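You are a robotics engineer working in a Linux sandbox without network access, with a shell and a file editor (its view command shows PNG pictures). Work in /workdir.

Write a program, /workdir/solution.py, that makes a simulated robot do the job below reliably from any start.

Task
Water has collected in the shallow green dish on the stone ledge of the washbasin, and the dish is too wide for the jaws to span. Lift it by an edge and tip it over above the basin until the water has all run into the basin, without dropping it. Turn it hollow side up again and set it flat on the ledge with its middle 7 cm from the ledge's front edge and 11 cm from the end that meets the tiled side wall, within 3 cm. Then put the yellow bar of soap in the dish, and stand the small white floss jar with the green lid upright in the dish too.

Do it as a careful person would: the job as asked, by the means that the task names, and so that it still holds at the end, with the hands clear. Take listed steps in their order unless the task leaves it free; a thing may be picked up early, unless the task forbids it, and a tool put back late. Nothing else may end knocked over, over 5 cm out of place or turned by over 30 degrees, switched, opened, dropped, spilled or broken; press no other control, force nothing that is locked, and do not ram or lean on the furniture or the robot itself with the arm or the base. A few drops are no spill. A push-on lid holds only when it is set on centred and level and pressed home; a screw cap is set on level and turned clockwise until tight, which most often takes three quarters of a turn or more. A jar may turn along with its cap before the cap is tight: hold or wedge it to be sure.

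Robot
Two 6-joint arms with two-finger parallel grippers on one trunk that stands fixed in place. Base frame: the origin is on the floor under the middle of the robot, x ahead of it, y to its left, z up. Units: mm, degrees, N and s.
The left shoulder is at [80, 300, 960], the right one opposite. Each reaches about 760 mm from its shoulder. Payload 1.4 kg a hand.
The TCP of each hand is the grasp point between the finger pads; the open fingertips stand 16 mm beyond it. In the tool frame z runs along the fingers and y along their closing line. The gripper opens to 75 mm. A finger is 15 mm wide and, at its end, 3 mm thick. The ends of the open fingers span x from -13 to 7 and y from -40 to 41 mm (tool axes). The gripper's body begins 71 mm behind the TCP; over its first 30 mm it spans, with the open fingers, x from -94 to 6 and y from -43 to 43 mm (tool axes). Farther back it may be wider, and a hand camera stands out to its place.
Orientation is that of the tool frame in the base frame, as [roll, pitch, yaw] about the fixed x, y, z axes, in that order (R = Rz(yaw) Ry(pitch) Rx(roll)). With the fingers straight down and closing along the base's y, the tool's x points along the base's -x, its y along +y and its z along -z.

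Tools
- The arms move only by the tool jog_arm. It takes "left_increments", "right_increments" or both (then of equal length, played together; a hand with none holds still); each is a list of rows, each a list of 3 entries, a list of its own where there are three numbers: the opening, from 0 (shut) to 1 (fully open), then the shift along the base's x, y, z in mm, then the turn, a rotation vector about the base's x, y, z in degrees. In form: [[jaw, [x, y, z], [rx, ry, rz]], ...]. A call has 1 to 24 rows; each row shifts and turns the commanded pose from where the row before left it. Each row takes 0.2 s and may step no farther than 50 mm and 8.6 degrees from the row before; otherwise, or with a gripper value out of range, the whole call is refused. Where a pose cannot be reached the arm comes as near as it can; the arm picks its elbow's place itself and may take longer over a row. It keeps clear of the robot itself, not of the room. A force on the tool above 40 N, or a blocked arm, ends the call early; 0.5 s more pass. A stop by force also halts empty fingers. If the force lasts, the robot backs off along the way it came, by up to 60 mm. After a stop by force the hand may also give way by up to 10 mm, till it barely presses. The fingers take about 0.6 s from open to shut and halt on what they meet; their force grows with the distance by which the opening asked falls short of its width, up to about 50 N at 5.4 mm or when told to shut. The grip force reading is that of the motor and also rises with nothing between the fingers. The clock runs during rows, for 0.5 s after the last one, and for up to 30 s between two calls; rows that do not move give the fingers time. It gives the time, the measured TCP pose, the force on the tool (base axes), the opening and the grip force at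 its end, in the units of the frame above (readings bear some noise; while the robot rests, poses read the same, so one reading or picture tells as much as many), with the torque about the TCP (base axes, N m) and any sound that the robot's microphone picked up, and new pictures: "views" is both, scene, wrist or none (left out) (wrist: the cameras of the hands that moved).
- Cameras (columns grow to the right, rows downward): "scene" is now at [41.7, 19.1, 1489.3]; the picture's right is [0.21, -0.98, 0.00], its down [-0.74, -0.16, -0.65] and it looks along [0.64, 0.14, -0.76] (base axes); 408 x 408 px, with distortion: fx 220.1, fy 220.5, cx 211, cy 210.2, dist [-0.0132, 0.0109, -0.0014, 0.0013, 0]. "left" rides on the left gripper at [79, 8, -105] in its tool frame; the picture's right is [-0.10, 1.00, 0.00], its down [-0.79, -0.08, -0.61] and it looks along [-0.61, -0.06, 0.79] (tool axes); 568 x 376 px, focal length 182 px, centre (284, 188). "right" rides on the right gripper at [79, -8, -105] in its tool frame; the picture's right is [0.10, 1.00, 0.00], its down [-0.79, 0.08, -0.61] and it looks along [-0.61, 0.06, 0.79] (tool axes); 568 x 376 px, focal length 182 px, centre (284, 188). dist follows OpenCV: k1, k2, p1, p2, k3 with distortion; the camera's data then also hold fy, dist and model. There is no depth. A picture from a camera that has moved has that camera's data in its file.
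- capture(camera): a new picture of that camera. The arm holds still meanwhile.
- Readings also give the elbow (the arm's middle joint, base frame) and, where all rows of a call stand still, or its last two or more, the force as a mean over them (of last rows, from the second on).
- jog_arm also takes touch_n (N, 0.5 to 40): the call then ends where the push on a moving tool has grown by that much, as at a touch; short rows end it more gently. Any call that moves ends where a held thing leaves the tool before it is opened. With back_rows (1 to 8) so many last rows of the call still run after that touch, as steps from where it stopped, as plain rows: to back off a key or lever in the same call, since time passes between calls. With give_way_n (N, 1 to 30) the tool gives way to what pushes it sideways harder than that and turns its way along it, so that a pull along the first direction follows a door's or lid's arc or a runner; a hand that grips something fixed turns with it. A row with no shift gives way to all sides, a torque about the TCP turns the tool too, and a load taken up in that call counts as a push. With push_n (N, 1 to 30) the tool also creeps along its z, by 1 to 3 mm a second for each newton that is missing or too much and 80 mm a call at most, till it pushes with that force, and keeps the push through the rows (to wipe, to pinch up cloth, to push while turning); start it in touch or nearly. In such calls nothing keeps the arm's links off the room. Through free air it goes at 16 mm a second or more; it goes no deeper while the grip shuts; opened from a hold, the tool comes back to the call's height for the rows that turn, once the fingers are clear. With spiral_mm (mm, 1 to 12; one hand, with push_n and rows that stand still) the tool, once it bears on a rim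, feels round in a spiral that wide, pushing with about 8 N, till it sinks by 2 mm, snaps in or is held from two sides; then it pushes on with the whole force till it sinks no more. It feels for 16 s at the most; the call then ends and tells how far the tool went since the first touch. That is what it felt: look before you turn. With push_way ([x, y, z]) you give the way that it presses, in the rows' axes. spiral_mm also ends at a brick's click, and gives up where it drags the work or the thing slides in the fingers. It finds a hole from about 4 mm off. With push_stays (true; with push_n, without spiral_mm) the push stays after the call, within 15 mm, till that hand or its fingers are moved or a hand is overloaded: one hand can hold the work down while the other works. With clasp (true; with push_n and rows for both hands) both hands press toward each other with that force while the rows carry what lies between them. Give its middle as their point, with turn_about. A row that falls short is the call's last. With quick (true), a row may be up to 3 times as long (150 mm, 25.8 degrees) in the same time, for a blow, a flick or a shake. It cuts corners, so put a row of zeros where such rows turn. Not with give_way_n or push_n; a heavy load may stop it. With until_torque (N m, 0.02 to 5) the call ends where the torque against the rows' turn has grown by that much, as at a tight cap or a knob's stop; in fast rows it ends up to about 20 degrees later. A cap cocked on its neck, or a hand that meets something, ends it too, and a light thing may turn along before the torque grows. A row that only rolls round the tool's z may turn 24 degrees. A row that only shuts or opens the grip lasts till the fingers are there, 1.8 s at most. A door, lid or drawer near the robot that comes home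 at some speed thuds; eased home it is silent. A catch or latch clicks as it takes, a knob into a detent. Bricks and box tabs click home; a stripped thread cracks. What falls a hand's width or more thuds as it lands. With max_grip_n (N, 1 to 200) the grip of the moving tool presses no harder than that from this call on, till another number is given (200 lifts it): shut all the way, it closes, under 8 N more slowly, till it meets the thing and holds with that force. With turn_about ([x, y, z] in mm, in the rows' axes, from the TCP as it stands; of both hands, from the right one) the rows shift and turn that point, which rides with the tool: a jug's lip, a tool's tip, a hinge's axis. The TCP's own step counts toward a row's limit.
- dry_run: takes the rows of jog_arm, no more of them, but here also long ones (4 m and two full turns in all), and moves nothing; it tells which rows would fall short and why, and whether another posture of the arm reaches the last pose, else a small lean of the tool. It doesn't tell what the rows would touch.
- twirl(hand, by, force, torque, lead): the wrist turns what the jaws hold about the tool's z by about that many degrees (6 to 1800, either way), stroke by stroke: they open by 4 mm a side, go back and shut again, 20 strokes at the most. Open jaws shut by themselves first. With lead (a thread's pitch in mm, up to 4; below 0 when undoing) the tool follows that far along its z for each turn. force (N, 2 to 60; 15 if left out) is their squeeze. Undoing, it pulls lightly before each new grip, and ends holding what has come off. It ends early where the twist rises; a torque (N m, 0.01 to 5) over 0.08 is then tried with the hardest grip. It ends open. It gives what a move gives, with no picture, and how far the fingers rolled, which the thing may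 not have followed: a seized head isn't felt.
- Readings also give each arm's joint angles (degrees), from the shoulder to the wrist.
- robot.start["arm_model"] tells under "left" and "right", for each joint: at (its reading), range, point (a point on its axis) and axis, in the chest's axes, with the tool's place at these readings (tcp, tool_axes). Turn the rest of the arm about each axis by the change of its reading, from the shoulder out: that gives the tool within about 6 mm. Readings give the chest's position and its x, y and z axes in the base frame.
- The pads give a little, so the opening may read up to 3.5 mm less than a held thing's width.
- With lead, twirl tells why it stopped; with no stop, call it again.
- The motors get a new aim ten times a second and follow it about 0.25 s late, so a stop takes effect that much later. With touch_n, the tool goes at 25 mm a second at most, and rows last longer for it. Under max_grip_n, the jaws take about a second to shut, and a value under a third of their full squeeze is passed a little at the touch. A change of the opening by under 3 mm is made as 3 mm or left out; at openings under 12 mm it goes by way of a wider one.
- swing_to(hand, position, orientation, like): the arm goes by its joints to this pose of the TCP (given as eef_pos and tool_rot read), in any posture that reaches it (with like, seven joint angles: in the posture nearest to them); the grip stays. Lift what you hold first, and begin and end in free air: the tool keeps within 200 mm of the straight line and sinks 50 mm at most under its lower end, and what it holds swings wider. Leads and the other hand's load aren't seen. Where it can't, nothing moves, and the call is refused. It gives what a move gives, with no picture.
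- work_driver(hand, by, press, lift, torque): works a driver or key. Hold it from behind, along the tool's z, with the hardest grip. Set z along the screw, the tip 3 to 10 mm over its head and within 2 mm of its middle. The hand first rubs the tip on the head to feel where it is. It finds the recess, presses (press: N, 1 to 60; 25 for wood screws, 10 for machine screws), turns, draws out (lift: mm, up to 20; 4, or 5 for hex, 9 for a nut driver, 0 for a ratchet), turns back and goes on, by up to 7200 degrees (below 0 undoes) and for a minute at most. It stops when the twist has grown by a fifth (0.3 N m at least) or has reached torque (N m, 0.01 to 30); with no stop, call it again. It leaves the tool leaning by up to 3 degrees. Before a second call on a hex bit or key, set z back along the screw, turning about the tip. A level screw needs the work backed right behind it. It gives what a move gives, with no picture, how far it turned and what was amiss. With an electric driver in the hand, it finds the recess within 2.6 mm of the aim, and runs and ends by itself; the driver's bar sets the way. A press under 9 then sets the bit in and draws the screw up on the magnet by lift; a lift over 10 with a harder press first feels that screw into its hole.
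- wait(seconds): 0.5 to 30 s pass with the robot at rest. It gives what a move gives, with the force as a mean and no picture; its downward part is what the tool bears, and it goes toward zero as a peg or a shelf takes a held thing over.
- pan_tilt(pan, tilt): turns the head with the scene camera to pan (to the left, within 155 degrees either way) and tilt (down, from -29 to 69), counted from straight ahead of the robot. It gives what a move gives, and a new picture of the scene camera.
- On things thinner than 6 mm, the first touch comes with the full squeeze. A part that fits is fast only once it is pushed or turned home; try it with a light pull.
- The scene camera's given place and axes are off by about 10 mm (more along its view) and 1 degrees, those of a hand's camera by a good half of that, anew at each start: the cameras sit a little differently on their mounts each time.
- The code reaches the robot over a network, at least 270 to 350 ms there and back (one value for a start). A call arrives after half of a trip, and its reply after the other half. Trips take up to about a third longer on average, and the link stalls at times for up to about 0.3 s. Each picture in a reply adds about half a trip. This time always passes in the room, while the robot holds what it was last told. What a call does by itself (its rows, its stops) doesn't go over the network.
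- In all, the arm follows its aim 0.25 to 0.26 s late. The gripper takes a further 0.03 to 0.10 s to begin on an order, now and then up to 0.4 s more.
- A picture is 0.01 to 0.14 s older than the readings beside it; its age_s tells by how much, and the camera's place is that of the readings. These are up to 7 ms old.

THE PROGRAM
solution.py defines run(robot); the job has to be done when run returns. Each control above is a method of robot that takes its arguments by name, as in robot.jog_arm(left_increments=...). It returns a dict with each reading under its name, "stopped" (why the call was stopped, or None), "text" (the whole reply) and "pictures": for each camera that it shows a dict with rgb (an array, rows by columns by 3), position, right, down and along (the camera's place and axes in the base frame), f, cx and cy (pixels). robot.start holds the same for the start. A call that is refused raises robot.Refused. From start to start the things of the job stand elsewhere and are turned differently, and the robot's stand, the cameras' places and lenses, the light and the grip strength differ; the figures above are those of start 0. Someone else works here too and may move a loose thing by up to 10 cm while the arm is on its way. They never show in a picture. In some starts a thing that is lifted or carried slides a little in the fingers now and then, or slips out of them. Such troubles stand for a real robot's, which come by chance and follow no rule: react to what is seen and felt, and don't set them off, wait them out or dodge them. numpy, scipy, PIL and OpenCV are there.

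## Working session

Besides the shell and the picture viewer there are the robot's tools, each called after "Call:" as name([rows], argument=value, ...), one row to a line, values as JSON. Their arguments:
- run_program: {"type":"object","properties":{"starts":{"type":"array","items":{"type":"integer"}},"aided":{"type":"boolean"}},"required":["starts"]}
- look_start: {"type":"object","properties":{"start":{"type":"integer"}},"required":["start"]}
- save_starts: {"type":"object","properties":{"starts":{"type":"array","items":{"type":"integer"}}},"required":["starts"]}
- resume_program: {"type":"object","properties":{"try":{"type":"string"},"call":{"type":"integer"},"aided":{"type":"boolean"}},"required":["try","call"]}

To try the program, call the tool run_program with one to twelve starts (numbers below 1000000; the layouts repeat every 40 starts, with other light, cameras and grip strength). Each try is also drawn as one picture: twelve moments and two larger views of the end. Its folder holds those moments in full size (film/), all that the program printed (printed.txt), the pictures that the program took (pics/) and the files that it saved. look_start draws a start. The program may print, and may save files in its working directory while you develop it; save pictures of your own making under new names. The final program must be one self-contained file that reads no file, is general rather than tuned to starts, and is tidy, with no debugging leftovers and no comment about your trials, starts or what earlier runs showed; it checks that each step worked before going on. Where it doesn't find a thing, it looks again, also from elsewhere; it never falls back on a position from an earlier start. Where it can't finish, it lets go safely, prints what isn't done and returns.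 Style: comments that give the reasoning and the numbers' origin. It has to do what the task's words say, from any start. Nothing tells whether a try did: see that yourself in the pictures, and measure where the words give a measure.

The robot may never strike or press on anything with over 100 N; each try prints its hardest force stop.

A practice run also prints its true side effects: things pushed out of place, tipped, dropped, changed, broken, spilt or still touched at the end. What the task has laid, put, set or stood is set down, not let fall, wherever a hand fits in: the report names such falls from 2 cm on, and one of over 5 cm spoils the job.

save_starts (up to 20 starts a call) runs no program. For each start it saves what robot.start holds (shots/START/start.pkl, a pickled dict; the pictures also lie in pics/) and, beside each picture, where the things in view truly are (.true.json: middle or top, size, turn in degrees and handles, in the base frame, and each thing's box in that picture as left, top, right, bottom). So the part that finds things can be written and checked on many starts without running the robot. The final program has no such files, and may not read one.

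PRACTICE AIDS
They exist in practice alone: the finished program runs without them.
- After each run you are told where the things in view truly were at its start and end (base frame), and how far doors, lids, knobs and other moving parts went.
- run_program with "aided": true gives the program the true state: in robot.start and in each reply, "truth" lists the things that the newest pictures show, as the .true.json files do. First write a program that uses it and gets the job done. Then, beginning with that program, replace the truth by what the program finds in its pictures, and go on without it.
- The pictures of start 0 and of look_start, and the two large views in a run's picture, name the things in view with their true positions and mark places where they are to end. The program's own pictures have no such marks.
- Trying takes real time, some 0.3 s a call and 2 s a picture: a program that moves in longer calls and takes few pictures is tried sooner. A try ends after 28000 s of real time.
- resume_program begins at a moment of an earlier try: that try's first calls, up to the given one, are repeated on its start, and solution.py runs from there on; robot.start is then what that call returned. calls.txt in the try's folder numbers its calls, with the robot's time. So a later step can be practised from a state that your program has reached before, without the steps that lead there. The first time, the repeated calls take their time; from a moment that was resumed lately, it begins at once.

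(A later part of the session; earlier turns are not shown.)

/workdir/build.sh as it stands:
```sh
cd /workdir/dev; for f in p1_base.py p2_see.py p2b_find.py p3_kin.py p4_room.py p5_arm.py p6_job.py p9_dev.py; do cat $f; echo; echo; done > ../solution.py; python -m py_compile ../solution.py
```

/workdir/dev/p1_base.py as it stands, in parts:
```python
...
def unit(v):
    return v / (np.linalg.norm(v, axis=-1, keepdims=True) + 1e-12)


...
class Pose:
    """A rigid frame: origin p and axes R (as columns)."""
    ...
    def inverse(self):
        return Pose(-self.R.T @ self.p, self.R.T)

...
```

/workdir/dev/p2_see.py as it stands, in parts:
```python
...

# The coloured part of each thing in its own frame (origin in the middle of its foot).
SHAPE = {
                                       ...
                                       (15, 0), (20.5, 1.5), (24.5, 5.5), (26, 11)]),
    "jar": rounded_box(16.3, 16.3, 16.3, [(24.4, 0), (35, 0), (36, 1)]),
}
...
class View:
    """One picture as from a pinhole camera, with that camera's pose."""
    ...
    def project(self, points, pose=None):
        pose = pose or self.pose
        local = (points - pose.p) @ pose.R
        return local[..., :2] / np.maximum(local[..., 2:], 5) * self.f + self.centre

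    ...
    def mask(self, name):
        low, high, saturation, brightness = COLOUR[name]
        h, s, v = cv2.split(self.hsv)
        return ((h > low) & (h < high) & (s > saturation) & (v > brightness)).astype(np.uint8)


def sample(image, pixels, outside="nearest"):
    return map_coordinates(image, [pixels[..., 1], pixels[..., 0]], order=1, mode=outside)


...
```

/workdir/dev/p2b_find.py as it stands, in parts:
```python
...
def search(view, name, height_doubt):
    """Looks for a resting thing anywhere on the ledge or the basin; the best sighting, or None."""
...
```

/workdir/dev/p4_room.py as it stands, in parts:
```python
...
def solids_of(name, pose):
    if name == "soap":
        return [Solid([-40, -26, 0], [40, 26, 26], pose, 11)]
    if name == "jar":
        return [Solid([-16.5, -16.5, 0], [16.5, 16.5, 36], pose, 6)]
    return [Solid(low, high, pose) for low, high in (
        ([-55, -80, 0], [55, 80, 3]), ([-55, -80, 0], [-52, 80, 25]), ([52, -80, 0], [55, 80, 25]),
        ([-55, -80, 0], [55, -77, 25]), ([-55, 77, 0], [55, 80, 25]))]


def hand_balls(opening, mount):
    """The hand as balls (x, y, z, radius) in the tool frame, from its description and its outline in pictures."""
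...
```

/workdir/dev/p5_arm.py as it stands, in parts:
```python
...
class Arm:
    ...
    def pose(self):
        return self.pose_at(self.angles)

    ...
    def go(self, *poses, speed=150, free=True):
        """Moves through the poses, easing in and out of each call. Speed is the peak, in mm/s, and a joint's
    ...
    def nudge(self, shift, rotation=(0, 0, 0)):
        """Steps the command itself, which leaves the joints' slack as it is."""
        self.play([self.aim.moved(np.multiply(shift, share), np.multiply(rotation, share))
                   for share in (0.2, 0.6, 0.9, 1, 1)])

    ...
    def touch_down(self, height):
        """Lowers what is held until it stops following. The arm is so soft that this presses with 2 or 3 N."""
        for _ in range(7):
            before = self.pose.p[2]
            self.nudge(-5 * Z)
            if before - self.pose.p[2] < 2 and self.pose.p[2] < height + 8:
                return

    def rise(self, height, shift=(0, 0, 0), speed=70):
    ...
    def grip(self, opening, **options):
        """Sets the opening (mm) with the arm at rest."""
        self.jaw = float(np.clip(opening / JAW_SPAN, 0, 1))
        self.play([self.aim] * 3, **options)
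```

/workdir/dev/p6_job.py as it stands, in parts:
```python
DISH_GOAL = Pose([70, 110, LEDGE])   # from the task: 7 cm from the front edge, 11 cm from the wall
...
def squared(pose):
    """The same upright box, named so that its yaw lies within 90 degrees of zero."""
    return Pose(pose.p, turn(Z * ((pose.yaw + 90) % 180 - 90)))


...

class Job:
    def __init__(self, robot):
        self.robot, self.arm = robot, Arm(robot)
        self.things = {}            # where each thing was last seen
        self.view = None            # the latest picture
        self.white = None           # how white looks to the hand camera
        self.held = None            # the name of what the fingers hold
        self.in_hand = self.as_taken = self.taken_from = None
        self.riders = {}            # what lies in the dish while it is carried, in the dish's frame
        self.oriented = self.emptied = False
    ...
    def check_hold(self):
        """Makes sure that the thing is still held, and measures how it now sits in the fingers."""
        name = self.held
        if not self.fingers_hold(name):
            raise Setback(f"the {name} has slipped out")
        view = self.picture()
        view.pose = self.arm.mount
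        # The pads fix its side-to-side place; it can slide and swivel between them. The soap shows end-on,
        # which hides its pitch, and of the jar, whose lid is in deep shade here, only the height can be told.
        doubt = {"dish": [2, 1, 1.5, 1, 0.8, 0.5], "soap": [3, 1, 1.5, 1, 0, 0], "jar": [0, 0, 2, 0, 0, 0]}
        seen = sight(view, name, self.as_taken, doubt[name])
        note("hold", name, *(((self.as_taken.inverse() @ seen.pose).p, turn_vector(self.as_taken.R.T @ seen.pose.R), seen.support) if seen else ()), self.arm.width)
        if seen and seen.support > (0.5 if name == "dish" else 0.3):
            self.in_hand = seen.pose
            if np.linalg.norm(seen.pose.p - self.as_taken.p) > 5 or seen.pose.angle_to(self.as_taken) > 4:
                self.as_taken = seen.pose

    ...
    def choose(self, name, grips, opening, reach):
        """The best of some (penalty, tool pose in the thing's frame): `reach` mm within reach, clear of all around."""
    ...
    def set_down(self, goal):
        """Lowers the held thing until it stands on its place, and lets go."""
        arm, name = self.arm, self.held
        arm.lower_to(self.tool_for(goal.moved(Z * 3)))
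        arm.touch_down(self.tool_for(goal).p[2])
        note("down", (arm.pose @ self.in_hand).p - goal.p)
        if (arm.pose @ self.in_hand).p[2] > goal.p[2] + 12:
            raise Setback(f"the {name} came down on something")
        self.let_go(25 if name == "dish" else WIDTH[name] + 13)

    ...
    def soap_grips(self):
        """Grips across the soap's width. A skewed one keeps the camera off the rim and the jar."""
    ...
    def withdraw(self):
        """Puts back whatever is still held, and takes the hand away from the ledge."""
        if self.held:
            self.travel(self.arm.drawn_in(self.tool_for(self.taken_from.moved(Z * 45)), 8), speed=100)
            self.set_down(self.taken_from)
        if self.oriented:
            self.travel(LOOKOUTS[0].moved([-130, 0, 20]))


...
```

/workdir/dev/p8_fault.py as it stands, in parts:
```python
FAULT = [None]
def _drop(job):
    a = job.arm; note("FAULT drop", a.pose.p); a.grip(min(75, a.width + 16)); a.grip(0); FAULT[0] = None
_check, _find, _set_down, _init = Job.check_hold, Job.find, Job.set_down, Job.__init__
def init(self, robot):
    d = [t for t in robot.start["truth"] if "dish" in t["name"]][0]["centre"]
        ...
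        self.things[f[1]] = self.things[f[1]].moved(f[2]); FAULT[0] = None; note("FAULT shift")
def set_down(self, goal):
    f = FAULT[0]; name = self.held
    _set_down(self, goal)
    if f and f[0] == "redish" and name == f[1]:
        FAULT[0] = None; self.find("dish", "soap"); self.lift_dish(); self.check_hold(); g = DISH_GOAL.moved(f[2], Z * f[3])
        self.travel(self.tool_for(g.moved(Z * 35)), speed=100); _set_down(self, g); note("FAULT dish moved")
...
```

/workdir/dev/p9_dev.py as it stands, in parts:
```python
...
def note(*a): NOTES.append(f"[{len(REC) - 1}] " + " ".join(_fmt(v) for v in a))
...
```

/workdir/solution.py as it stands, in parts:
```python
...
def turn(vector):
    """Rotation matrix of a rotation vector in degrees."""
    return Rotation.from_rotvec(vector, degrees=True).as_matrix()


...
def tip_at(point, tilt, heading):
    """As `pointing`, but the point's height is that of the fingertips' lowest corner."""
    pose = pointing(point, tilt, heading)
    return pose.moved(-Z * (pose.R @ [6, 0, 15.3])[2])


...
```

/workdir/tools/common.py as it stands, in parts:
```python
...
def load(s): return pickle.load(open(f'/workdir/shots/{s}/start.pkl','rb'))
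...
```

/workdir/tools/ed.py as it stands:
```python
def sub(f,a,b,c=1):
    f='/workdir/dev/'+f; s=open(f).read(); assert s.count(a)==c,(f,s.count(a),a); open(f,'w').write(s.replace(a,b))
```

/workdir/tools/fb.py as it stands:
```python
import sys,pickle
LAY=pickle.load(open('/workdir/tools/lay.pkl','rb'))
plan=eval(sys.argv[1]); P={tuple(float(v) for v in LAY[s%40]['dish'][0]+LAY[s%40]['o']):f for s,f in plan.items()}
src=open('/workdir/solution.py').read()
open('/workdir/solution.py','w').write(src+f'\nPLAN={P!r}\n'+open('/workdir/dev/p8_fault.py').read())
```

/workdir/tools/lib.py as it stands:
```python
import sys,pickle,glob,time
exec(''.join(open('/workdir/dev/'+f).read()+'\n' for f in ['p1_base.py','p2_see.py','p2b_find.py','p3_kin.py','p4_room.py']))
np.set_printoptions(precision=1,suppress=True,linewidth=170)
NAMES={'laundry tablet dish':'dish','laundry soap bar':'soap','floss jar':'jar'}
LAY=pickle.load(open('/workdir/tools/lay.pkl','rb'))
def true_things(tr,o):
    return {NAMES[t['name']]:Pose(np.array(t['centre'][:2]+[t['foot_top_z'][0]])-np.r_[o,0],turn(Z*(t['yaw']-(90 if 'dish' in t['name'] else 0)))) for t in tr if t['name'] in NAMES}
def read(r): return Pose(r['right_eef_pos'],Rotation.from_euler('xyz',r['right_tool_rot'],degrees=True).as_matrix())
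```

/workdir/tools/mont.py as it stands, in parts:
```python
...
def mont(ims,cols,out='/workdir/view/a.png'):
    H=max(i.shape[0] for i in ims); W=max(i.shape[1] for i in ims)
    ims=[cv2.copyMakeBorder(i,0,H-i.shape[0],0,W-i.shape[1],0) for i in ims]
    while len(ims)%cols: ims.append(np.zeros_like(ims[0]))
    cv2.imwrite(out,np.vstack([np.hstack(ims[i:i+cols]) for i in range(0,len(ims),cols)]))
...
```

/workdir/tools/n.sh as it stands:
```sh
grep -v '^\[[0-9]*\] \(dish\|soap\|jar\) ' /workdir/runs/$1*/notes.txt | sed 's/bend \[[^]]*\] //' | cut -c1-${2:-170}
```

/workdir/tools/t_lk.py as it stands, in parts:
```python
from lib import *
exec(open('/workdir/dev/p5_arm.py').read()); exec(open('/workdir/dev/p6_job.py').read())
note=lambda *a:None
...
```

Call:
run_program(starts=[20,24,22,30,18,33,0,3], aided=true)

```text
start 20: the program ran to its end; ended at 178 s after 87 calls; force stops 0; side effects: none; picture: runs/019_start20/film.png
truly, at the start (base frame, mm): laundry tablet dish middle [667.0, -194.0, 760.0], turned 90.0 degrees; wash basin middle [713.0, 243.0, 615.0], turned 0.0 degrees; vanity ledge top [750.0, -140.0, 748.0], turned 0.0 degrees; laundry soap bar middle [630.0, 25.0, 813.0], turned 0.0 degrees; floss jar middle [486.0, 44.0, 818.0], turned 19.0 degrees; toothbrush middle [802.0, 365.0, 809.0], turned 92.0 degrees; basin tap lever middle [826.0, 243.0, 898.0], turned to -0.0 degrees (shut 0.0, open 28.0); toothbrush middle [822.0, 385.0, 809.0], turned 86.0 degrees; teal hand towel middle [698.0, 603.0, 766.0], its own corners [[543.0, 515.0, 747.0], [558.0, 515.0, 762.0], [561.0, 489.0, 754.0], [543.0, 521.0, 781.0]], 28% lying open
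truly, at the end (base frame, mm): laundry tablet dish middle [638.0, -172.0, 760.0], turned 90.0 degrees; wash basin middle [713.0, 243.0, 615.0], turned 0.0 degrees; vanity ledge top [750.0, -140.0, 748.0], turned 0.0 degrees; laundry soap bar middle [640.0, -146.0, 765.0], turned 0.0 degrees; floss jar middle [637.0, -211.0, 770.0], turned 4.0 degrees
truly, parts that move: basin tap lever turns from 0 (shut) to 28 (open) degrees: -0 at the start, -0 to -0 on the way, -0 at the end; hand wash pump slides from 0 (shut) to 13 (open) mm: -0 at the start, -0 to -0 on the way, -0 at the end
fault ('drop', 'soap', 1)
Done.

start 24: the program ran to its end; ended at 176 s after 87 calls; force stops 0; side effects: none; picture: runs/019_start24/film.png
truly, at the start (base frame, mm): laundry tablet dish middle [666.0, -195.0, 760.0], turned 90.0 degrees; wash basin middle [713.0, 243.0, 615.0], turned 0.0 degrees; vanity ledge top [750.0, -140.0, 748.0], turned 0.0 degrees; laundry soap bar middle [664.0, 25.0, 813.0], turned 5.0 degrees; floss jar middle [546.0, 23.0, 818.0], turned -55.0 degrees; toothbrush middle [802.0, 365.0, 809.0], turned 92.0 degrees; basin tap lever middle [826.0, 243.0, 898.0], turned to -0.0 degrees (shut 0.0, open 28.0); teal hand towel middle [698.0, 603.0, 766.0], its own corners [[543.0, 515.0, 747.0], [558.0, 515.0, 762.0], [561.0, 489.0, 754.0], [543.0, 521.0, 781.0]], 28% lying open; toothbrush middle [822.0, 385.0, 809.0], turned 86.0 degrees
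truly, at the end (base frame, mm): laundry tablet dish middle [636.0, -171.0, 760.0], turned 90.0 degrees; wash basin middle [713.0, 243.0, 615.0], turned 0.0 degrees; vanity ledge top [750.0, -140.0, 748.0], turned 0.0 degrees; laundry soap bar middle [635.0, -143.0, 765.0], turned 3.0 degrees; floss jar middle [658.0, -208.0, 770.0], turned -71.0 degrees
truly, parts that move: basin tap lever turns from 0 (shut) to 28 (open) degrees: -0 at the start, -0 to -0 on the way, -0 at the end; hand wash pump slides from 0 (shut) to 13 (open) mm: -0 at the start, -0 to -0 on the way, -0 at the end
fault ('drop', 'soap', 2)
putting the soap in the dish: the soap has slipped out
Done.

start 22: the program ran to its end; ended at 444 s after 230 calls; force stops 0; side effects: floss pot is still touched; picture: runs/019_start22/film.png
truly, at the start (base frame, mm): laundry tablet dish middle [649.0, -237.0, 760.0], turned 90.0 degrees; wash basin middle [713.0, 193.0, 615.0], turned 0.0 degrees; vanity ledge top [750.0, -190.0, 748.0], turned 0.0 degrees; laundry soap bar middle [627.0, -18.0, 813.0], turned -174.0 degrees; floss jar middle [481.0, 49.0, 818.0], turned -161.0 degrees; teal hand towel middle [698.0, 553.0, 766.0], its own corners [[543.0, 465.0, 747.0], [558.0, 465.0, 762.0], [561.0, 439.0, 754.0], [543.0, 471.0, 781.0]], 28% lying open; toothbrush middle [802.0, 315.0, 809.0], turned 92.0 degrees; toothbrush middle [822.0, 335.0, 809.0], turned 86.0 degrees; basin tap lever middle [826.0, 193.0, 898.0], turned to -0.0 degrees (shut 0.0, open 28.0)
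truly, at the end (base frame, mm): laundry tablet dish middle [643.0, -226.0, 760.0], turned 91.0 degrees; wash basin middle [713.0, 193.0, 615.0], turned 0.0 degrees; vanity ledge top [750.0, -190.0, 748.0], turned 0.0 degrees; laundry soap bar middle [644.0, -191.0, 765.0], turned -180.0 degrees; floss jar middle [486.0, 53.0, 828.0], turned -174.0 degrees; basin tap lever middle [826.0, 193.0, 898.0], turned to -0.0 degrees (shut 0.0, open 28.0); basin plug middle [860.0, 23.0, 810.0], turned 0.0 degrees; hand wash pump middle [868.0, -100.0, 908.0], slid to -0.0 (shut 0.0, open 13.0); toothbrush middle [802.0, 315.0, 809.0], turned 92.0 degrees; hand wash pump bottle middle [875.0, -100.0, 814.0], turned -90.0 degrees; toothbrush middle [822.0, 335.0, 809.0], turned 86.0 degrees
truly, parts that move: basin tap lever turns from 0 (shut) to 28 (open) degrees: -0 at the start, -0 to -0 on the way, -0 at the end; hand wash pump slides from 0 (shut) to 13 (open) mm: -0 at the start, -0 to -0 on the way, -0 at the end
fault ('drop', 'jar', 1)
standing the jar in the dish: the jar came down on something
standing the jar in the dish: the jar came down on something
standing the jar in the dish: the jar came down on something
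standing the jar in the dish: the jar came down on something
standing the jar in the dish: the jar came down on something
standing the jar in the dish: the jar came down on something
withdrawing: the jar came down on something
withdrawing: the jar came down on something
withdrawing: the jar came down on something
Not done: standing the jar in the dish.

start 30: the program ran to its end; ended at 201 s after 103 calls; force stops 0; side effects: none; picture: runs/019_start30/film.png
truly, at the start (base frame, mm): laundry tablet dish middle [708.0, -180.0, 760.0], turned 90.0 degrees; wash basin middle [713.0, 243.0, 615.0], turned 0.0 degrees; vanity ledge top [750.0, -140.0, 748.0], turned 0.0 degrees; laundry soap bar middle [568.0, 29.0, 813.0], turned 10.0 degrees; floss jar middle [481.0, 45.0, 818.0], turned 74.0 degrees; toothbrush middle [802.0, 365.0, 809.0], turned 92.0 degrees; basin tap lever middle [826.0, 243.0, 898.0], turned to -0.0 degrees (shut 0.0, open 28.0); toothbrush middle [822.0, 385.0, 809.0], turned 86.0 degrees; teal hand towel middle [698.0, 603.0, 766.0], its own corners [[543.0, 515.0, 747.0], [558.0, 515.0, 762.0], [561.0, 489.0, 754.0], [543.0, 521.0, 781.0]], 28% lying open
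truly, at the end (base frame, mm): laundry tablet dish middle [632.0, -169.0, 760.0], turned 90.0 degrees; wash basin middle [713.0, 243.0, 615.0], turned 0.0 degrees; vanity ledge top [750.0, -140.0, 748.0], turned 0.0 degrees; laundry soap bar middle [636.0, -146.0, 765.0], turned 0.0 degrees; floss jar middle [628.0, -206.0, 770.0], turned 51.0 degrees
truly, parts that move: basin tap lever turns from 0 (shut) to 28 (open) degrees: -0 at the start, -0 to -0 on the way, -0 at the end; hand wash pump slides from 0 (shut) to 13 (open) mm: -0 at the start, -0 to -0 on the way, -0 at the end
fault ('drop', 'jar', 2)
standing the jar in the dish: the jar has slipped out
Done.

start 18: the program ran to its end; ended at 176 s after 86 calls; force stops 0; side effects: none; picture: runs/019_start18/film.png
truly, at the start (base frame, mm): laundry tablet dish middle [636.0, -79.0, 760.0], turned 90.0 degrees; wash basin middle [713.0, 293.0, 615.0], turned 0.0 degrees; vanity ledge top [750.0, -90.0, 748.0], turned 0.0 degrees; laundry soap bar middle [630.0, 75.0, 813.0], turned 0.0 degrees; floss jar middle [555.0, 71.0, 818.0], turned 36.0 degrees; basin tap lever middle [826.0, 293.0, 898.0], turned to -0.0 degrees (shut 0.0, open 28.0); toothbrush middle [802.0, 415.0, 809.0], turned 92.0 degrees
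truly, at the end (base frame, mm): laundry tablet dish middle [630.0, -122.0, 760.0], turned 90.0 degrees; wash basin middle [713.0, 293.0, 615.0], turned 0.0 degrees; vanity ledge top [750.0, -90.0, 748.0], turned 0.0 degrees; laundry soap bar middle [630.0, -93.0, 765.0], turned -2.0 degrees; floss jar middle [633.0, -154.0, 770.0], turned 21.0 degrees
truly, parts that move: basin tap lever turns from 0 (shut) to 28 (open) degrees: -0 at the start, -0 to -0 on the way, -0 at the end; hand wash pump slides from 0 (shut) to 13 (open) mm: -0 at the start, -0 to -0 on the way, -0 at the end
fault ('drop', 'dish', 1)
Done.

start 33: the program ran to its end; ended at 176 s after 86 calls; force stops 0; side effects: none; picture: runs/019_start33/film.png
truly, at the start (base frame, mm): laundry tablet dish middle [664.0, -201.0, 760.0], turned 90.0 degrees; wash basin middle [713.0, 193.0, 615.0], turned 0.0 degrees; vanity ledge top [750.0, -190.0, 748.0], turned 0.0 degrees; laundry soap bar middle [693.0, -18.0, 813.0], turned 178.0 degrees; floss jar middle [484.0, 10.0, 818.0], turned 108.0 degrees; teal hand towel middle [698.0, 553.0, 766.0], its own corners [[543.0, 465.0, 747.0], [558.0, 465.0, 762.0], [561.0, 439.0, 754.0], [543.0, 471.0, 781.0]], 28% lying open; toothbrush middle [802.0, 315.0, 809.0], turned 92.0 degrees; toothbrush middle [822.0, 335.0, 809.0], turned 86.0 degrees; basin tap lever middle [826.0, 193.0, 898.0], turned to -0.0 degrees (shut 0.0, open 28.0)
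truly, at the end (base frame, mm): laundry tablet dish middle [633.0, -221.0, 760.0], turned 89.0 degrees; wash basin middle [713.0, 193.0, 615.0], turned 0.0 degrees; vanity ledge top [750.0, -190.0, 748.0], turned 0.0 degrees; laundry soap bar middle [637.0, -193.0, 765.0], turned 176.0 degrees; floss jar middle [631.0, -257.0, 770.0], turned 93.0 degrees
truly, parts that move: basin tap lever turns from 0 (shut) to 28 (open) degrees: -0 at the start, -0 to -0 on the way, -0 at the end; hand wash pump slides from 0 (shut) to 13 (open) mm: -0 at the start, -0 to -0 on the way, -0 at the end
fault ('drop', 'dish', 6)
pouring the water out: the dish has slipped out
Done.

start 0: the program ran to its end; ended at 182 s after 87 calls; force stops 0; side effects: none; picture: runs/019_start0/film.png
truly, at the start (base frame, mm): laundry tablet dish middle [673.0, -151.0, 760.0], turned 90.0 degrees; wash basin middle [713.0, 243.0, 615.0], turned 0.0 degrees; vanity ledge top [750.0, -140.0, 748.0], turned 0.0 degrees; laundry soap bar middle [630.0, 25.0, 813.0], turned 0.0 degrees; floss jar middle [490.0, 26.0, 818.0], turned -160.0 degrees; toothbrush middle [802.0, 365.0, 809.0], turned 92.0 degrees; basin tap lever middle [826.0, 243.0, 898.0], turned to -0.0 degrees (shut 0.0, open 28.0); toothbrush middle [822.0, 385.0, 809.0], turned 86.0 degrees; teal hand towel middle [698.0, 603.0, 766.0], its own corners [[543.0, 515.0, 747.0], [558.0, 515.0, 762.0], [561.0, 489.0, 754.0], [543.0, 521.0, 781.0]], 28% lying open
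truly, at the end (base frame, mm): laundry tablet dish middle [637.0, -172.0, 760.0], turned 89.0 degrees; wash basin middle [713.0, 243.0, 615.0], turned 0.0 degrees; vanity ledge top [750.0, -140.0, 748.0], turned 0.0 degrees; laundry soap bar middle [636.0, -151.0, 765.0], turned -5.0 degrees; floss jar middle [642.0, -211.0, 770.0], turned -175.0 degrees
truly, parts that move: basin tap lever turns from 0 (shut) to 28 (open) degrees: -0 at the start, -0 to -0 on the way, -0 at the end; hand wash pump slides from 0 (shut) to 13 (open) mm: -0 at the start, -0 to -0 on the way, -0 at the end
fault ('shift', 'soap', [60, 0, 0])
Done.

start 3: the program ran to its end; ended at 188 s after 90 calls; force stops 0; side effects: none; picture: runs/019_start3/film.png
truly, at the start (base frame, mm): laundry tablet dish middle [620.0, -191.0, 760.0], turned 90.0 degrees; wash basin middle [713.0, 243.0, 615.0], turned 0.0 degrees; vanity ledge top [750.0, -140.0, 748.0], turned 0.0 degrees; laundry soap bar middle [630.0, 25.0, 813.0], turned 0.0 degrees; floss jar middle [512.0, 29.0, 818.0], turned 106.0 degrees; toothbrush middle [802.0, 365.0, 809.0], turned 92.0 degrees; basin tap lever middle [826.0, 243.0, 898.0], turned to -0.0 degrees (shut 0.0, open 28.0); toothbrush middle [822.0, 385.0, 809.0], turned 86.0 degrees; teal hand towel middle [698.0, 603.0, 766.0], its own corners [[543.0, 515.0, 747.0], [558.0, 515.0, 762.0], [561.0, 489.0, 754.0], [543.0, 521.0, 781.0]], 28% lying open
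truly, at the end (base frame, mm): laundry tablet dish middle [635.0, -173.0, 760.0], turned 89.0 degrees; wash basin middle [713.0, 243.0, 615.0], turned 0.0 degrees; vanity ledge top [750.0, -140.0, 748.0], turned 0.0 degrees; laundry soap bar middle [637.0, -155.0, 765.0], turned -4.0 degrees; floss jar middle [613.0, -214.0, 770.0], turned 91.0 degrees
truly, parts that move: basin tap lever turns from 0 (shut) to 28 (open) degrees: -0 at the start, -0 to -0 on the way, -0 at the end; hand wash pump slides from 0 (shut) to 13 (open) mm: -0 at the start, -0 to -0 on the way, -0 at the end
fault ('lay', 'soap', [175, 200, 748], 20)
putting the soap in the dish: a pose is out of reach
Done.
```

```bash
cd /workdir/tools; for r in 20 22 18; do echo $r; sh n.sh 019_start$r 120 | sed -n '/FAULT/,$p' | grep 'hold\|off\|down' | head -5; done; grep -h 'hold jar' ../runs/01[678]*/notes.txt | awk '{print $(NF-1)}' | sort -n | tr '\n' ' '; python - <<'E'
from lib import *
from mont import mont
import re
ims=[]
for run,ks in (('019_start22',(0,1)),('018_start1017',(0,1)),('018_start5183',(0,1)),('018_start9349',(0,1)),('017_start61',(0,1)),('018_start6224',(0,1))):
    log=pickle.load(open(f'/workdir/runs/{run}/log.pkl','rb')); idx=[int(i) for i in re.findall(r'\[(\d+)\] hold jar',open(f'/workdir/runs/{run}/notes.txt').read())]
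    for k in ks:
        im=log[idx[k]][2]['pictures']['right']['rgb'][::-1,::-1,::-1][135:265,225:345]
        ims.append(cv2.resize(im,None,fx=2.5,fy=2.5,interpolation=cv2.INTER_CUBIC))
mont(ims,6)
E
```

```text
20
[55] hold soap [  1.4  -0.4 -20.6] [ 0. -0.  0.] 0.74 50.90
[58] hold soap [0.4 0.1 0. ] [-0.2  0.  -0. ] 0.86 50.90
[61] off [-0.7 -0.8 -2.3] [-0.2  0.   0.2]
[62] down [ 1.2 -0.5  0.4]
[72] off [-0.6 -0.3 -0.5] [-0.2  0.2 -0. ]
22
[76] hold jar 30.90
[79] hold jar 30.90
[83] off [ 6.4  0.6 15.5] [ 0.2 -2.3  0.1]
[90] down [28.5  0.3 16.7]
[90] SETBACK standing the jar in the dish the jar came down on something
18
[19] hold dish [  2.6  -0.3 -16.9] [0.2 0.  0.5] 0.81 1.80
[21] hold dish [-1.3  0.7 -2.2] [ 2.  -0.1 -0.4] 0.89 1.80
[24] hold dish [-1.3  1.8 -3.6] [ 3.   0.1 -0. ] 0.82 2.10
[31] hold dish [-1.6 -0.4  0.4] [ 0.3 -0.  -0.8] 0.87 1.80
[34] hold dish [-0.8  0.6 -0.7] [ 0.8 -0.1 -0.4] 0.96 1.80
0.26 0.27 0.27 0.28 0.28 0.28 0.29 0.30 0.30 0.31 0.31 0.31 0.32 0.32 0.32 0.32 0.32 0.33 0.34 0.34 0.35 0.35 0.35 0.36 0.36 0.36 0.37 0.38 0.39 0.39 0.41 0.43 0.44 0.45 0.46 0.47 0.47 0.53 0.53 0.54 0.56 0.57 0.59 0.65 
```

View /workdir/view/a.png

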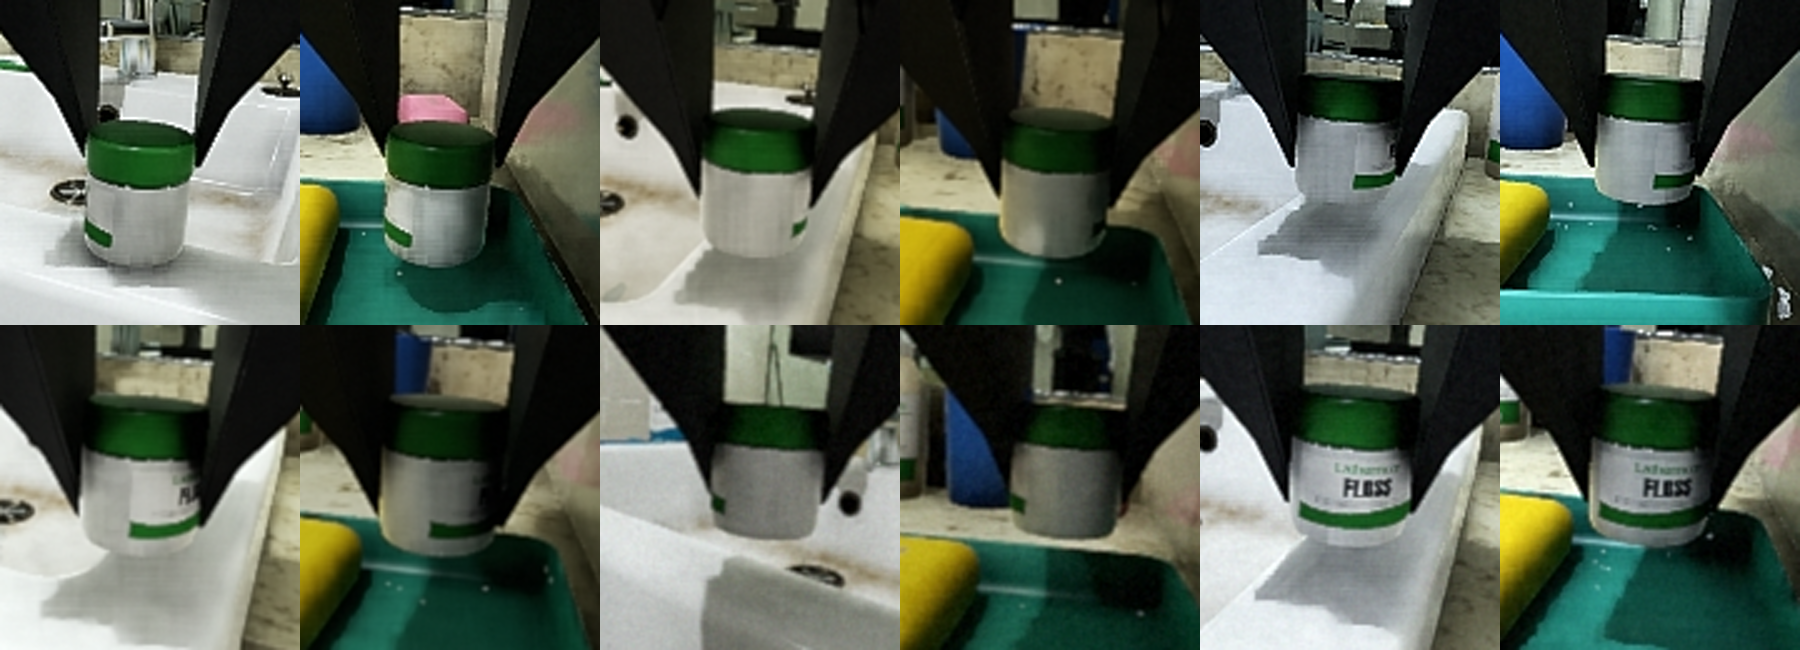

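```bash
cd /workdir/tools; python - <<'E'
from ed import sub
sub('p6_job.py','''class Job:
''','''def slide_of_jar(view, jar):
    """By how many mm a held jar hangs lower than thought. Its lid's outline is lost in the hand's
    shade, but the line where the green ends and the white begins stays crisp."""
    near, heights = unit(jar.inverse()(view.pose.p) * [1, 1, 0]), np.arange(-8.0, 40)
    side = 16 * near + np.cross(Z, near) * np.linspace(-4, 4, 5)[:, None, None] + Z * heights[:, None]
    green = sample(view.mask("jar").astype(np.float32), view.project(jar(side))).mean(0)
    # 9 mm of green over 6 mm of white; the label's stripe is too thin to pass for that.
    match = np.correlate(green, np.r_[np.full(6, -1 / 6), np.full(9, 1 / 9)])
    return LID_EDGE - heights[match.argmax() + 6] if match.max() > 0.6 else 0


class Job:
''')
sub('p2_see.py','''[(24.4, 0), (35, 0), (36, 1)]''','''[(LID_EDGE, 0), (35, 0), (36, 1)]''')
sub('p2_see.py','''# The coloured part of each''','''LID_EDGE = 24.4  # height at which the jar's green lid begins
# The coloured part of each''')
sub('p6_job.py','''        # The pads fix its side-to-side place; it can slide and swivel between them. The soap shows end-on,
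        # which hides its pitch, and of the jar, whose lid is in deep shade here, only the height can be told.
        doubt = {"dish": [2, 1, 1.5, 1, 0.8, 0.5], "soap": [3, 1, 1.5, 1, 0, 0], "jar": [0, 0, 2, 0, 0, 0]}
''','''        if name == "jar":
            self.in_hand = self.as_taken @ Pose(-Z * slide_of_jar(view, self.as_taken))
            note("hold", name, (self.as_taken.inverse() @ self.in_hand).p, np.zeros(3), 1, self.arm.width)
            return
        # The pads fix its side-to-side place; it can slide and swivel between them.
        # The soap shows end-on, which hides its pitch.
        doubt = {"dish": [2, 1, 1.5, 1, 0.8, 0.5], "soap": [3, 1, 1.5, 1, 0, 0]}
''')
sub('p6_job.py','''    def set_down(self, goal):
        """Lowers the held thing until it stands on its place, and lets go."""''','''    def set_down(self, goal, anyhow=False):
        """Lowers the held thing until it stands on its place, or with `anyhow` on whatever is there, and lets go."""''')
sub('p6_job.py','''.p[2] > goal.p[2] + 12:''','''.p[2] > goal.p[2] + 12 and not anyhow:''')
sub('p6_job.py','''self.set_down(self.taken_from)''','''self.set_down(self.taken_from, anyhow=True)''')
sub('p5_arm.py','''        for _ in range(7):
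            before = self.pose.p[2]
            self.nudge(-5 * Z)
            if before - self.pose.p[2] < 2 and self.pose.p[2] < height + 8:
                return
''','''        halts = 0
        for _ in range(7):
            before = self.pose.p[2]
            self.nudge(-5 * Z)
            halts = halts + 1 if before - self.pose.p[2] < 2 else 0
            # Well above the expected height, a single halt may be the joints sticking.
            if halts >= (1 if self.pose.p[2] < height + 8 else 2):
                return
''')
sub('p8_fault.py','''def set_down(self, goal):
    f = FAULT[0]; name = self.held
    _set_down(self, goal)''','''def set_down(self, goal, **k):
    f = FAULT[0]; name = self.held
    _set_down(self, goal, **k)''')
sub('p8_fault.py','''a.grip(min(75, a.width + 16)); a.grip(0); FAULT[0] = None''','''a.grip(min(75, a.width + 16))
    if len(FAULT[0]) > 3: a.nudge(Z * 30)
    a.grip(0); FAULT[0] = None''')
E
cat > t_jar.py <<'E'
from lib import *
import re
exec(open('/workdir/dev/p5_arm.py').read()); exec(open('/workdir/dev/p6_job.py').read())
out=[]
for run in sorted(glob.glob('/workdir/runs/01[6-9]*')):
    log=pickle.load(open(run+'/log.pkl','rb')); draw=pickle.load(open(run+'/draw.pkl','rb'))
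    white=min((View(log[i][2]['pictures']['right']).white for i in (0,3,5,7)),key=lambda w:w[0]/w[2])
    for d in draw:
        if d[1]=='jar' and d[7][0]==0:
            v=View(log[d[0]][2]['pictures']['right'],white); v.pose=Pose(*d[5]); out.append(round(slide_of_jar(v,Pose(*d[6])),1))
    if run.endswith('019_start22'):
        v=View(log[76][2]['pictures']['right'],white); v.pose=Pose(*last[5]); print('slid',slide_of_jar(v,Pose(*last[6])))
    last=([d for d in draw if d[1]=='jar' and d[7][0]==0] or [locals().get('last')])[-1]
print(np.array(out))
E
python t_jar.py; cat t_grips.py
```

```text
slid 18.4
[-0.6 -0.6 -1.6 -1.6 -0.6 -0.6 -1.6 -1.6 -1.6 -1.6 -1.6 -1.6 -0.6 -0.6 -0.6 -0.6 -1.6 -1.6 -0.6 -0.6 -1.6 -0.6 -1.6 -1.6 -0.6 -0.6 -0.6 -0.6 -1.6 -1.6 -1.6 -1.6 -1.6
 -1.6 -1.6 -1.6 -1.6 -1.6 -0.6 -0.6 -0.6 -0.6 -1.6 -1.6 -1.6 -0.6 -0.6 -0.6 -0.6 -0.6 15.4 15.4 15.4 15.4 15.4 -1.6 -0.6 -1.6 -1.6 -0.6 -1.6 -1.6]
import sys; src=open('/workdir/solution.py').read(); exec(src)
import time
LAY=pickle.load(open('/workdir/tools/lay.pkl','rb'))
class R: start=pickle.load(open('/workdir/shots/0/start.pkl','rb'))
job=Job(R()); t=time.time(); G=job.soap_grips(); print(time.time()-t)
for s,L in LAY.items():
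    job.arm.state[6:]=L['o']
    job.things={'soap':squared(Pose([*L['soap'][0],800],turn(Z*L['soap'][1]))),'jar':Pose([*L['jar'][0],800]),'dish':DISH_GOAL}
    t=time.time(); job.choose('soap',G,75,8); print(s,NOTES[-1][17:],round(time.time()-t,1))
```

```bash
cd /workdir/tools; sed -i 's/heights\[match.argmax() + 6\]/heights[match.argmax() + 5]/' ../dev/p6_job.py; sh ../build.sh; cat > t_map.py <<'E'
import sys; src=open('/workdir/solution.py').read(); exec(src)
class R: start=pickle.load(open('/workdir/shots/0/start.pkl','rb'))
job=Job(R()); G=job.soap_grips()
JG=[(abs(tilt - 38) / 5 + abs(heading - 15) / 20, tip_at([0, 0, 7], tilt, heading)) for tilt in range(26, 64, 4) for heading in range(-25, 65, 10)]
def f(g): return '   --  ' if g is None else f'{180-g.lean:3.0f}/{g.yaw:<3.0f}'
for o in ([563,-280],[563,-230],[613,-280]):
    job.arm.state[6:]=o; print(o)
    for name,p,yaws in [('soap',[x,305,800],[0,25,-25,60]) for x in (-40,100,200)]+[('soap',[-82,y,800],[0,90]) for y in (330,400)]+[('soap',[x,y,748],[0,25,-25,60]) for x,y in ((60,236),(170,230),(170,150))]+[('jar',[x,y,z],[0]) for x,y,z in ((-82,450,800),(-82,500,800),(150,305,800),(40,250,748),(40,215,748),(160,230,748))]:
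        s=''
        for yaw in yaws:
            job.things={'dish':DISH_GOAL,name:squared(Pose(p,turn(Z*yaw)))}
            s+=f(job.choose(name,G if name=='soap' else JG,75 if name=='soap' else 62,8))
        print(name[0],*p[:2],s,end=' |\n' if name=='soap' else ' |')
    print()
E
time python t_map.py
```

```text
[563, -280]
s -40 305  30/-0  30/-0  46/-0  30/-0  |
s 100 305  54/15  58/-0    --   58/-10 |
s 200 305    --     --     --     --   |
s -82 330  30/-0    --   |
s -82 400  46/-0    --   |
s 60 236    --   42/25    --   46/-0  |
s 170 230    --     --     --     --   |
s 170 150    --     --     --     --   |
j -82 450  46/25  |j -82 500  54/35  |j 150 305    --   |j 40 250    --   |j 40 215  30/-5  |j 160 230    --   |
[563, -230]
s -40 305  42/-0  34/-0  62/5   38/-0  |
s 100 305  62/15  66/-0    --   62/-15 |
s 200 305    --     --     --     --   |
s -82 330  38/-0    --   |
s -82 400  62/-0    --   |
s 60 236    --   42/25    --   50/-0  |
s 170 230    --     --     --     --   |
s 170 150    --     --     --     --   |
j -82 450  54/35  |j -82 500  62/45  |j 150 305    --   |j 40 250    --   |j 40 215    --   |j 160 230    --   |
[613, -280]
s -40 305  42/-0  38/-0  62/-0  42/-0  |
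s 100 305  66/15  66/-0    --   66/-15 |
s 200 305    --     --     --     --   |
s -82 330  38/-0    --   |
s -82 400  54/-0    --   |
s 60 236    --     --     --     --   |
s 170 230    --     --     --     --   |
s 170 150    --     --     --     --   |
j -82 450  54/25  |j -82 500  62/45  |j 150 305    --   |j 40 250    --   |j 40 215    --   |j 160 230    --   |
real	0m10.203s
user	0m10.340s
sys	0m0.048s
```

```bash
cd /workdir/tools; python - <<'E'
from lib import *
from mont import mont
import re
ims=[]
for run in ('016_start49','018_start6224','018_start5183'):
    log=pickle.load(open(f'/workdir/runs/{run}/log.pkl','rb')); txt=open(f'/workdir/runs/{run}/notes.txt').read()
    for i in (9,int(re.search(r'\[(\d+)\] wet',txt)[1]),int(re.findall(r'\[(\d+)\] room',txt)[-1])):
        im=log[i][2]['pictures']['right']['rgb'][::-1,::-1,::-1][190:320,230:430]
        ims.append(cv2.resize(im,None,fx=2.7,fy=2.7,interpolation=cv2.INTER_CUBIC))
mont(ims,3)
E
```

```text
(no output)
```

View /workdir/view/a.png

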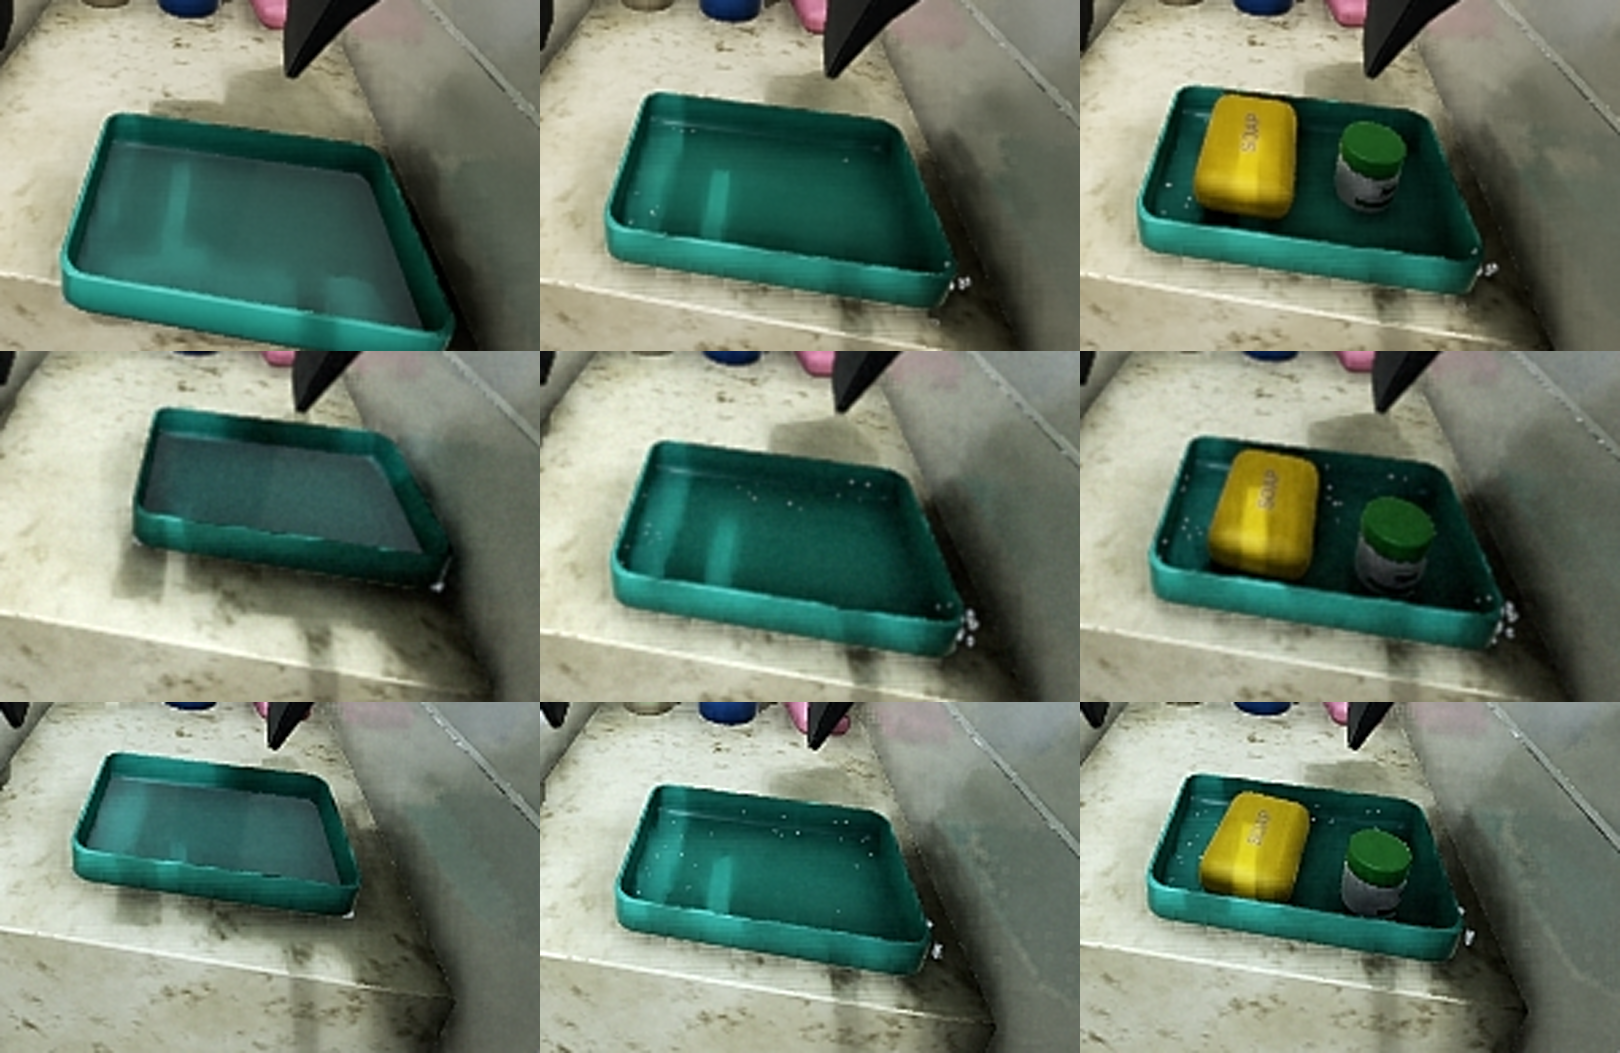

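```bash
cd /workdir/tools; python - <<'E'
from ed import sub
sub('p6_job.py','for tilt in range(26, 64, 4) for heading in range(-25, 65, 10)]','for tilt in range(26, 72, 4) for heading in range(-25, 90, 10)]')
E
cd ..; sh build.sh; python tools/fb.py '{22:("drop","jar",1),20:("drop","soap",1,1),30:("drop","jar",1,1),18:("drop","dish",1,1),3:("lay","soap",[55,238,748],20),24:("redish","soap",[40,35,0],-8),0:("shift","dish",[-50,-60,0]),33:("shift","jar",[0,80,0])}'
```

```text
(no output)
```

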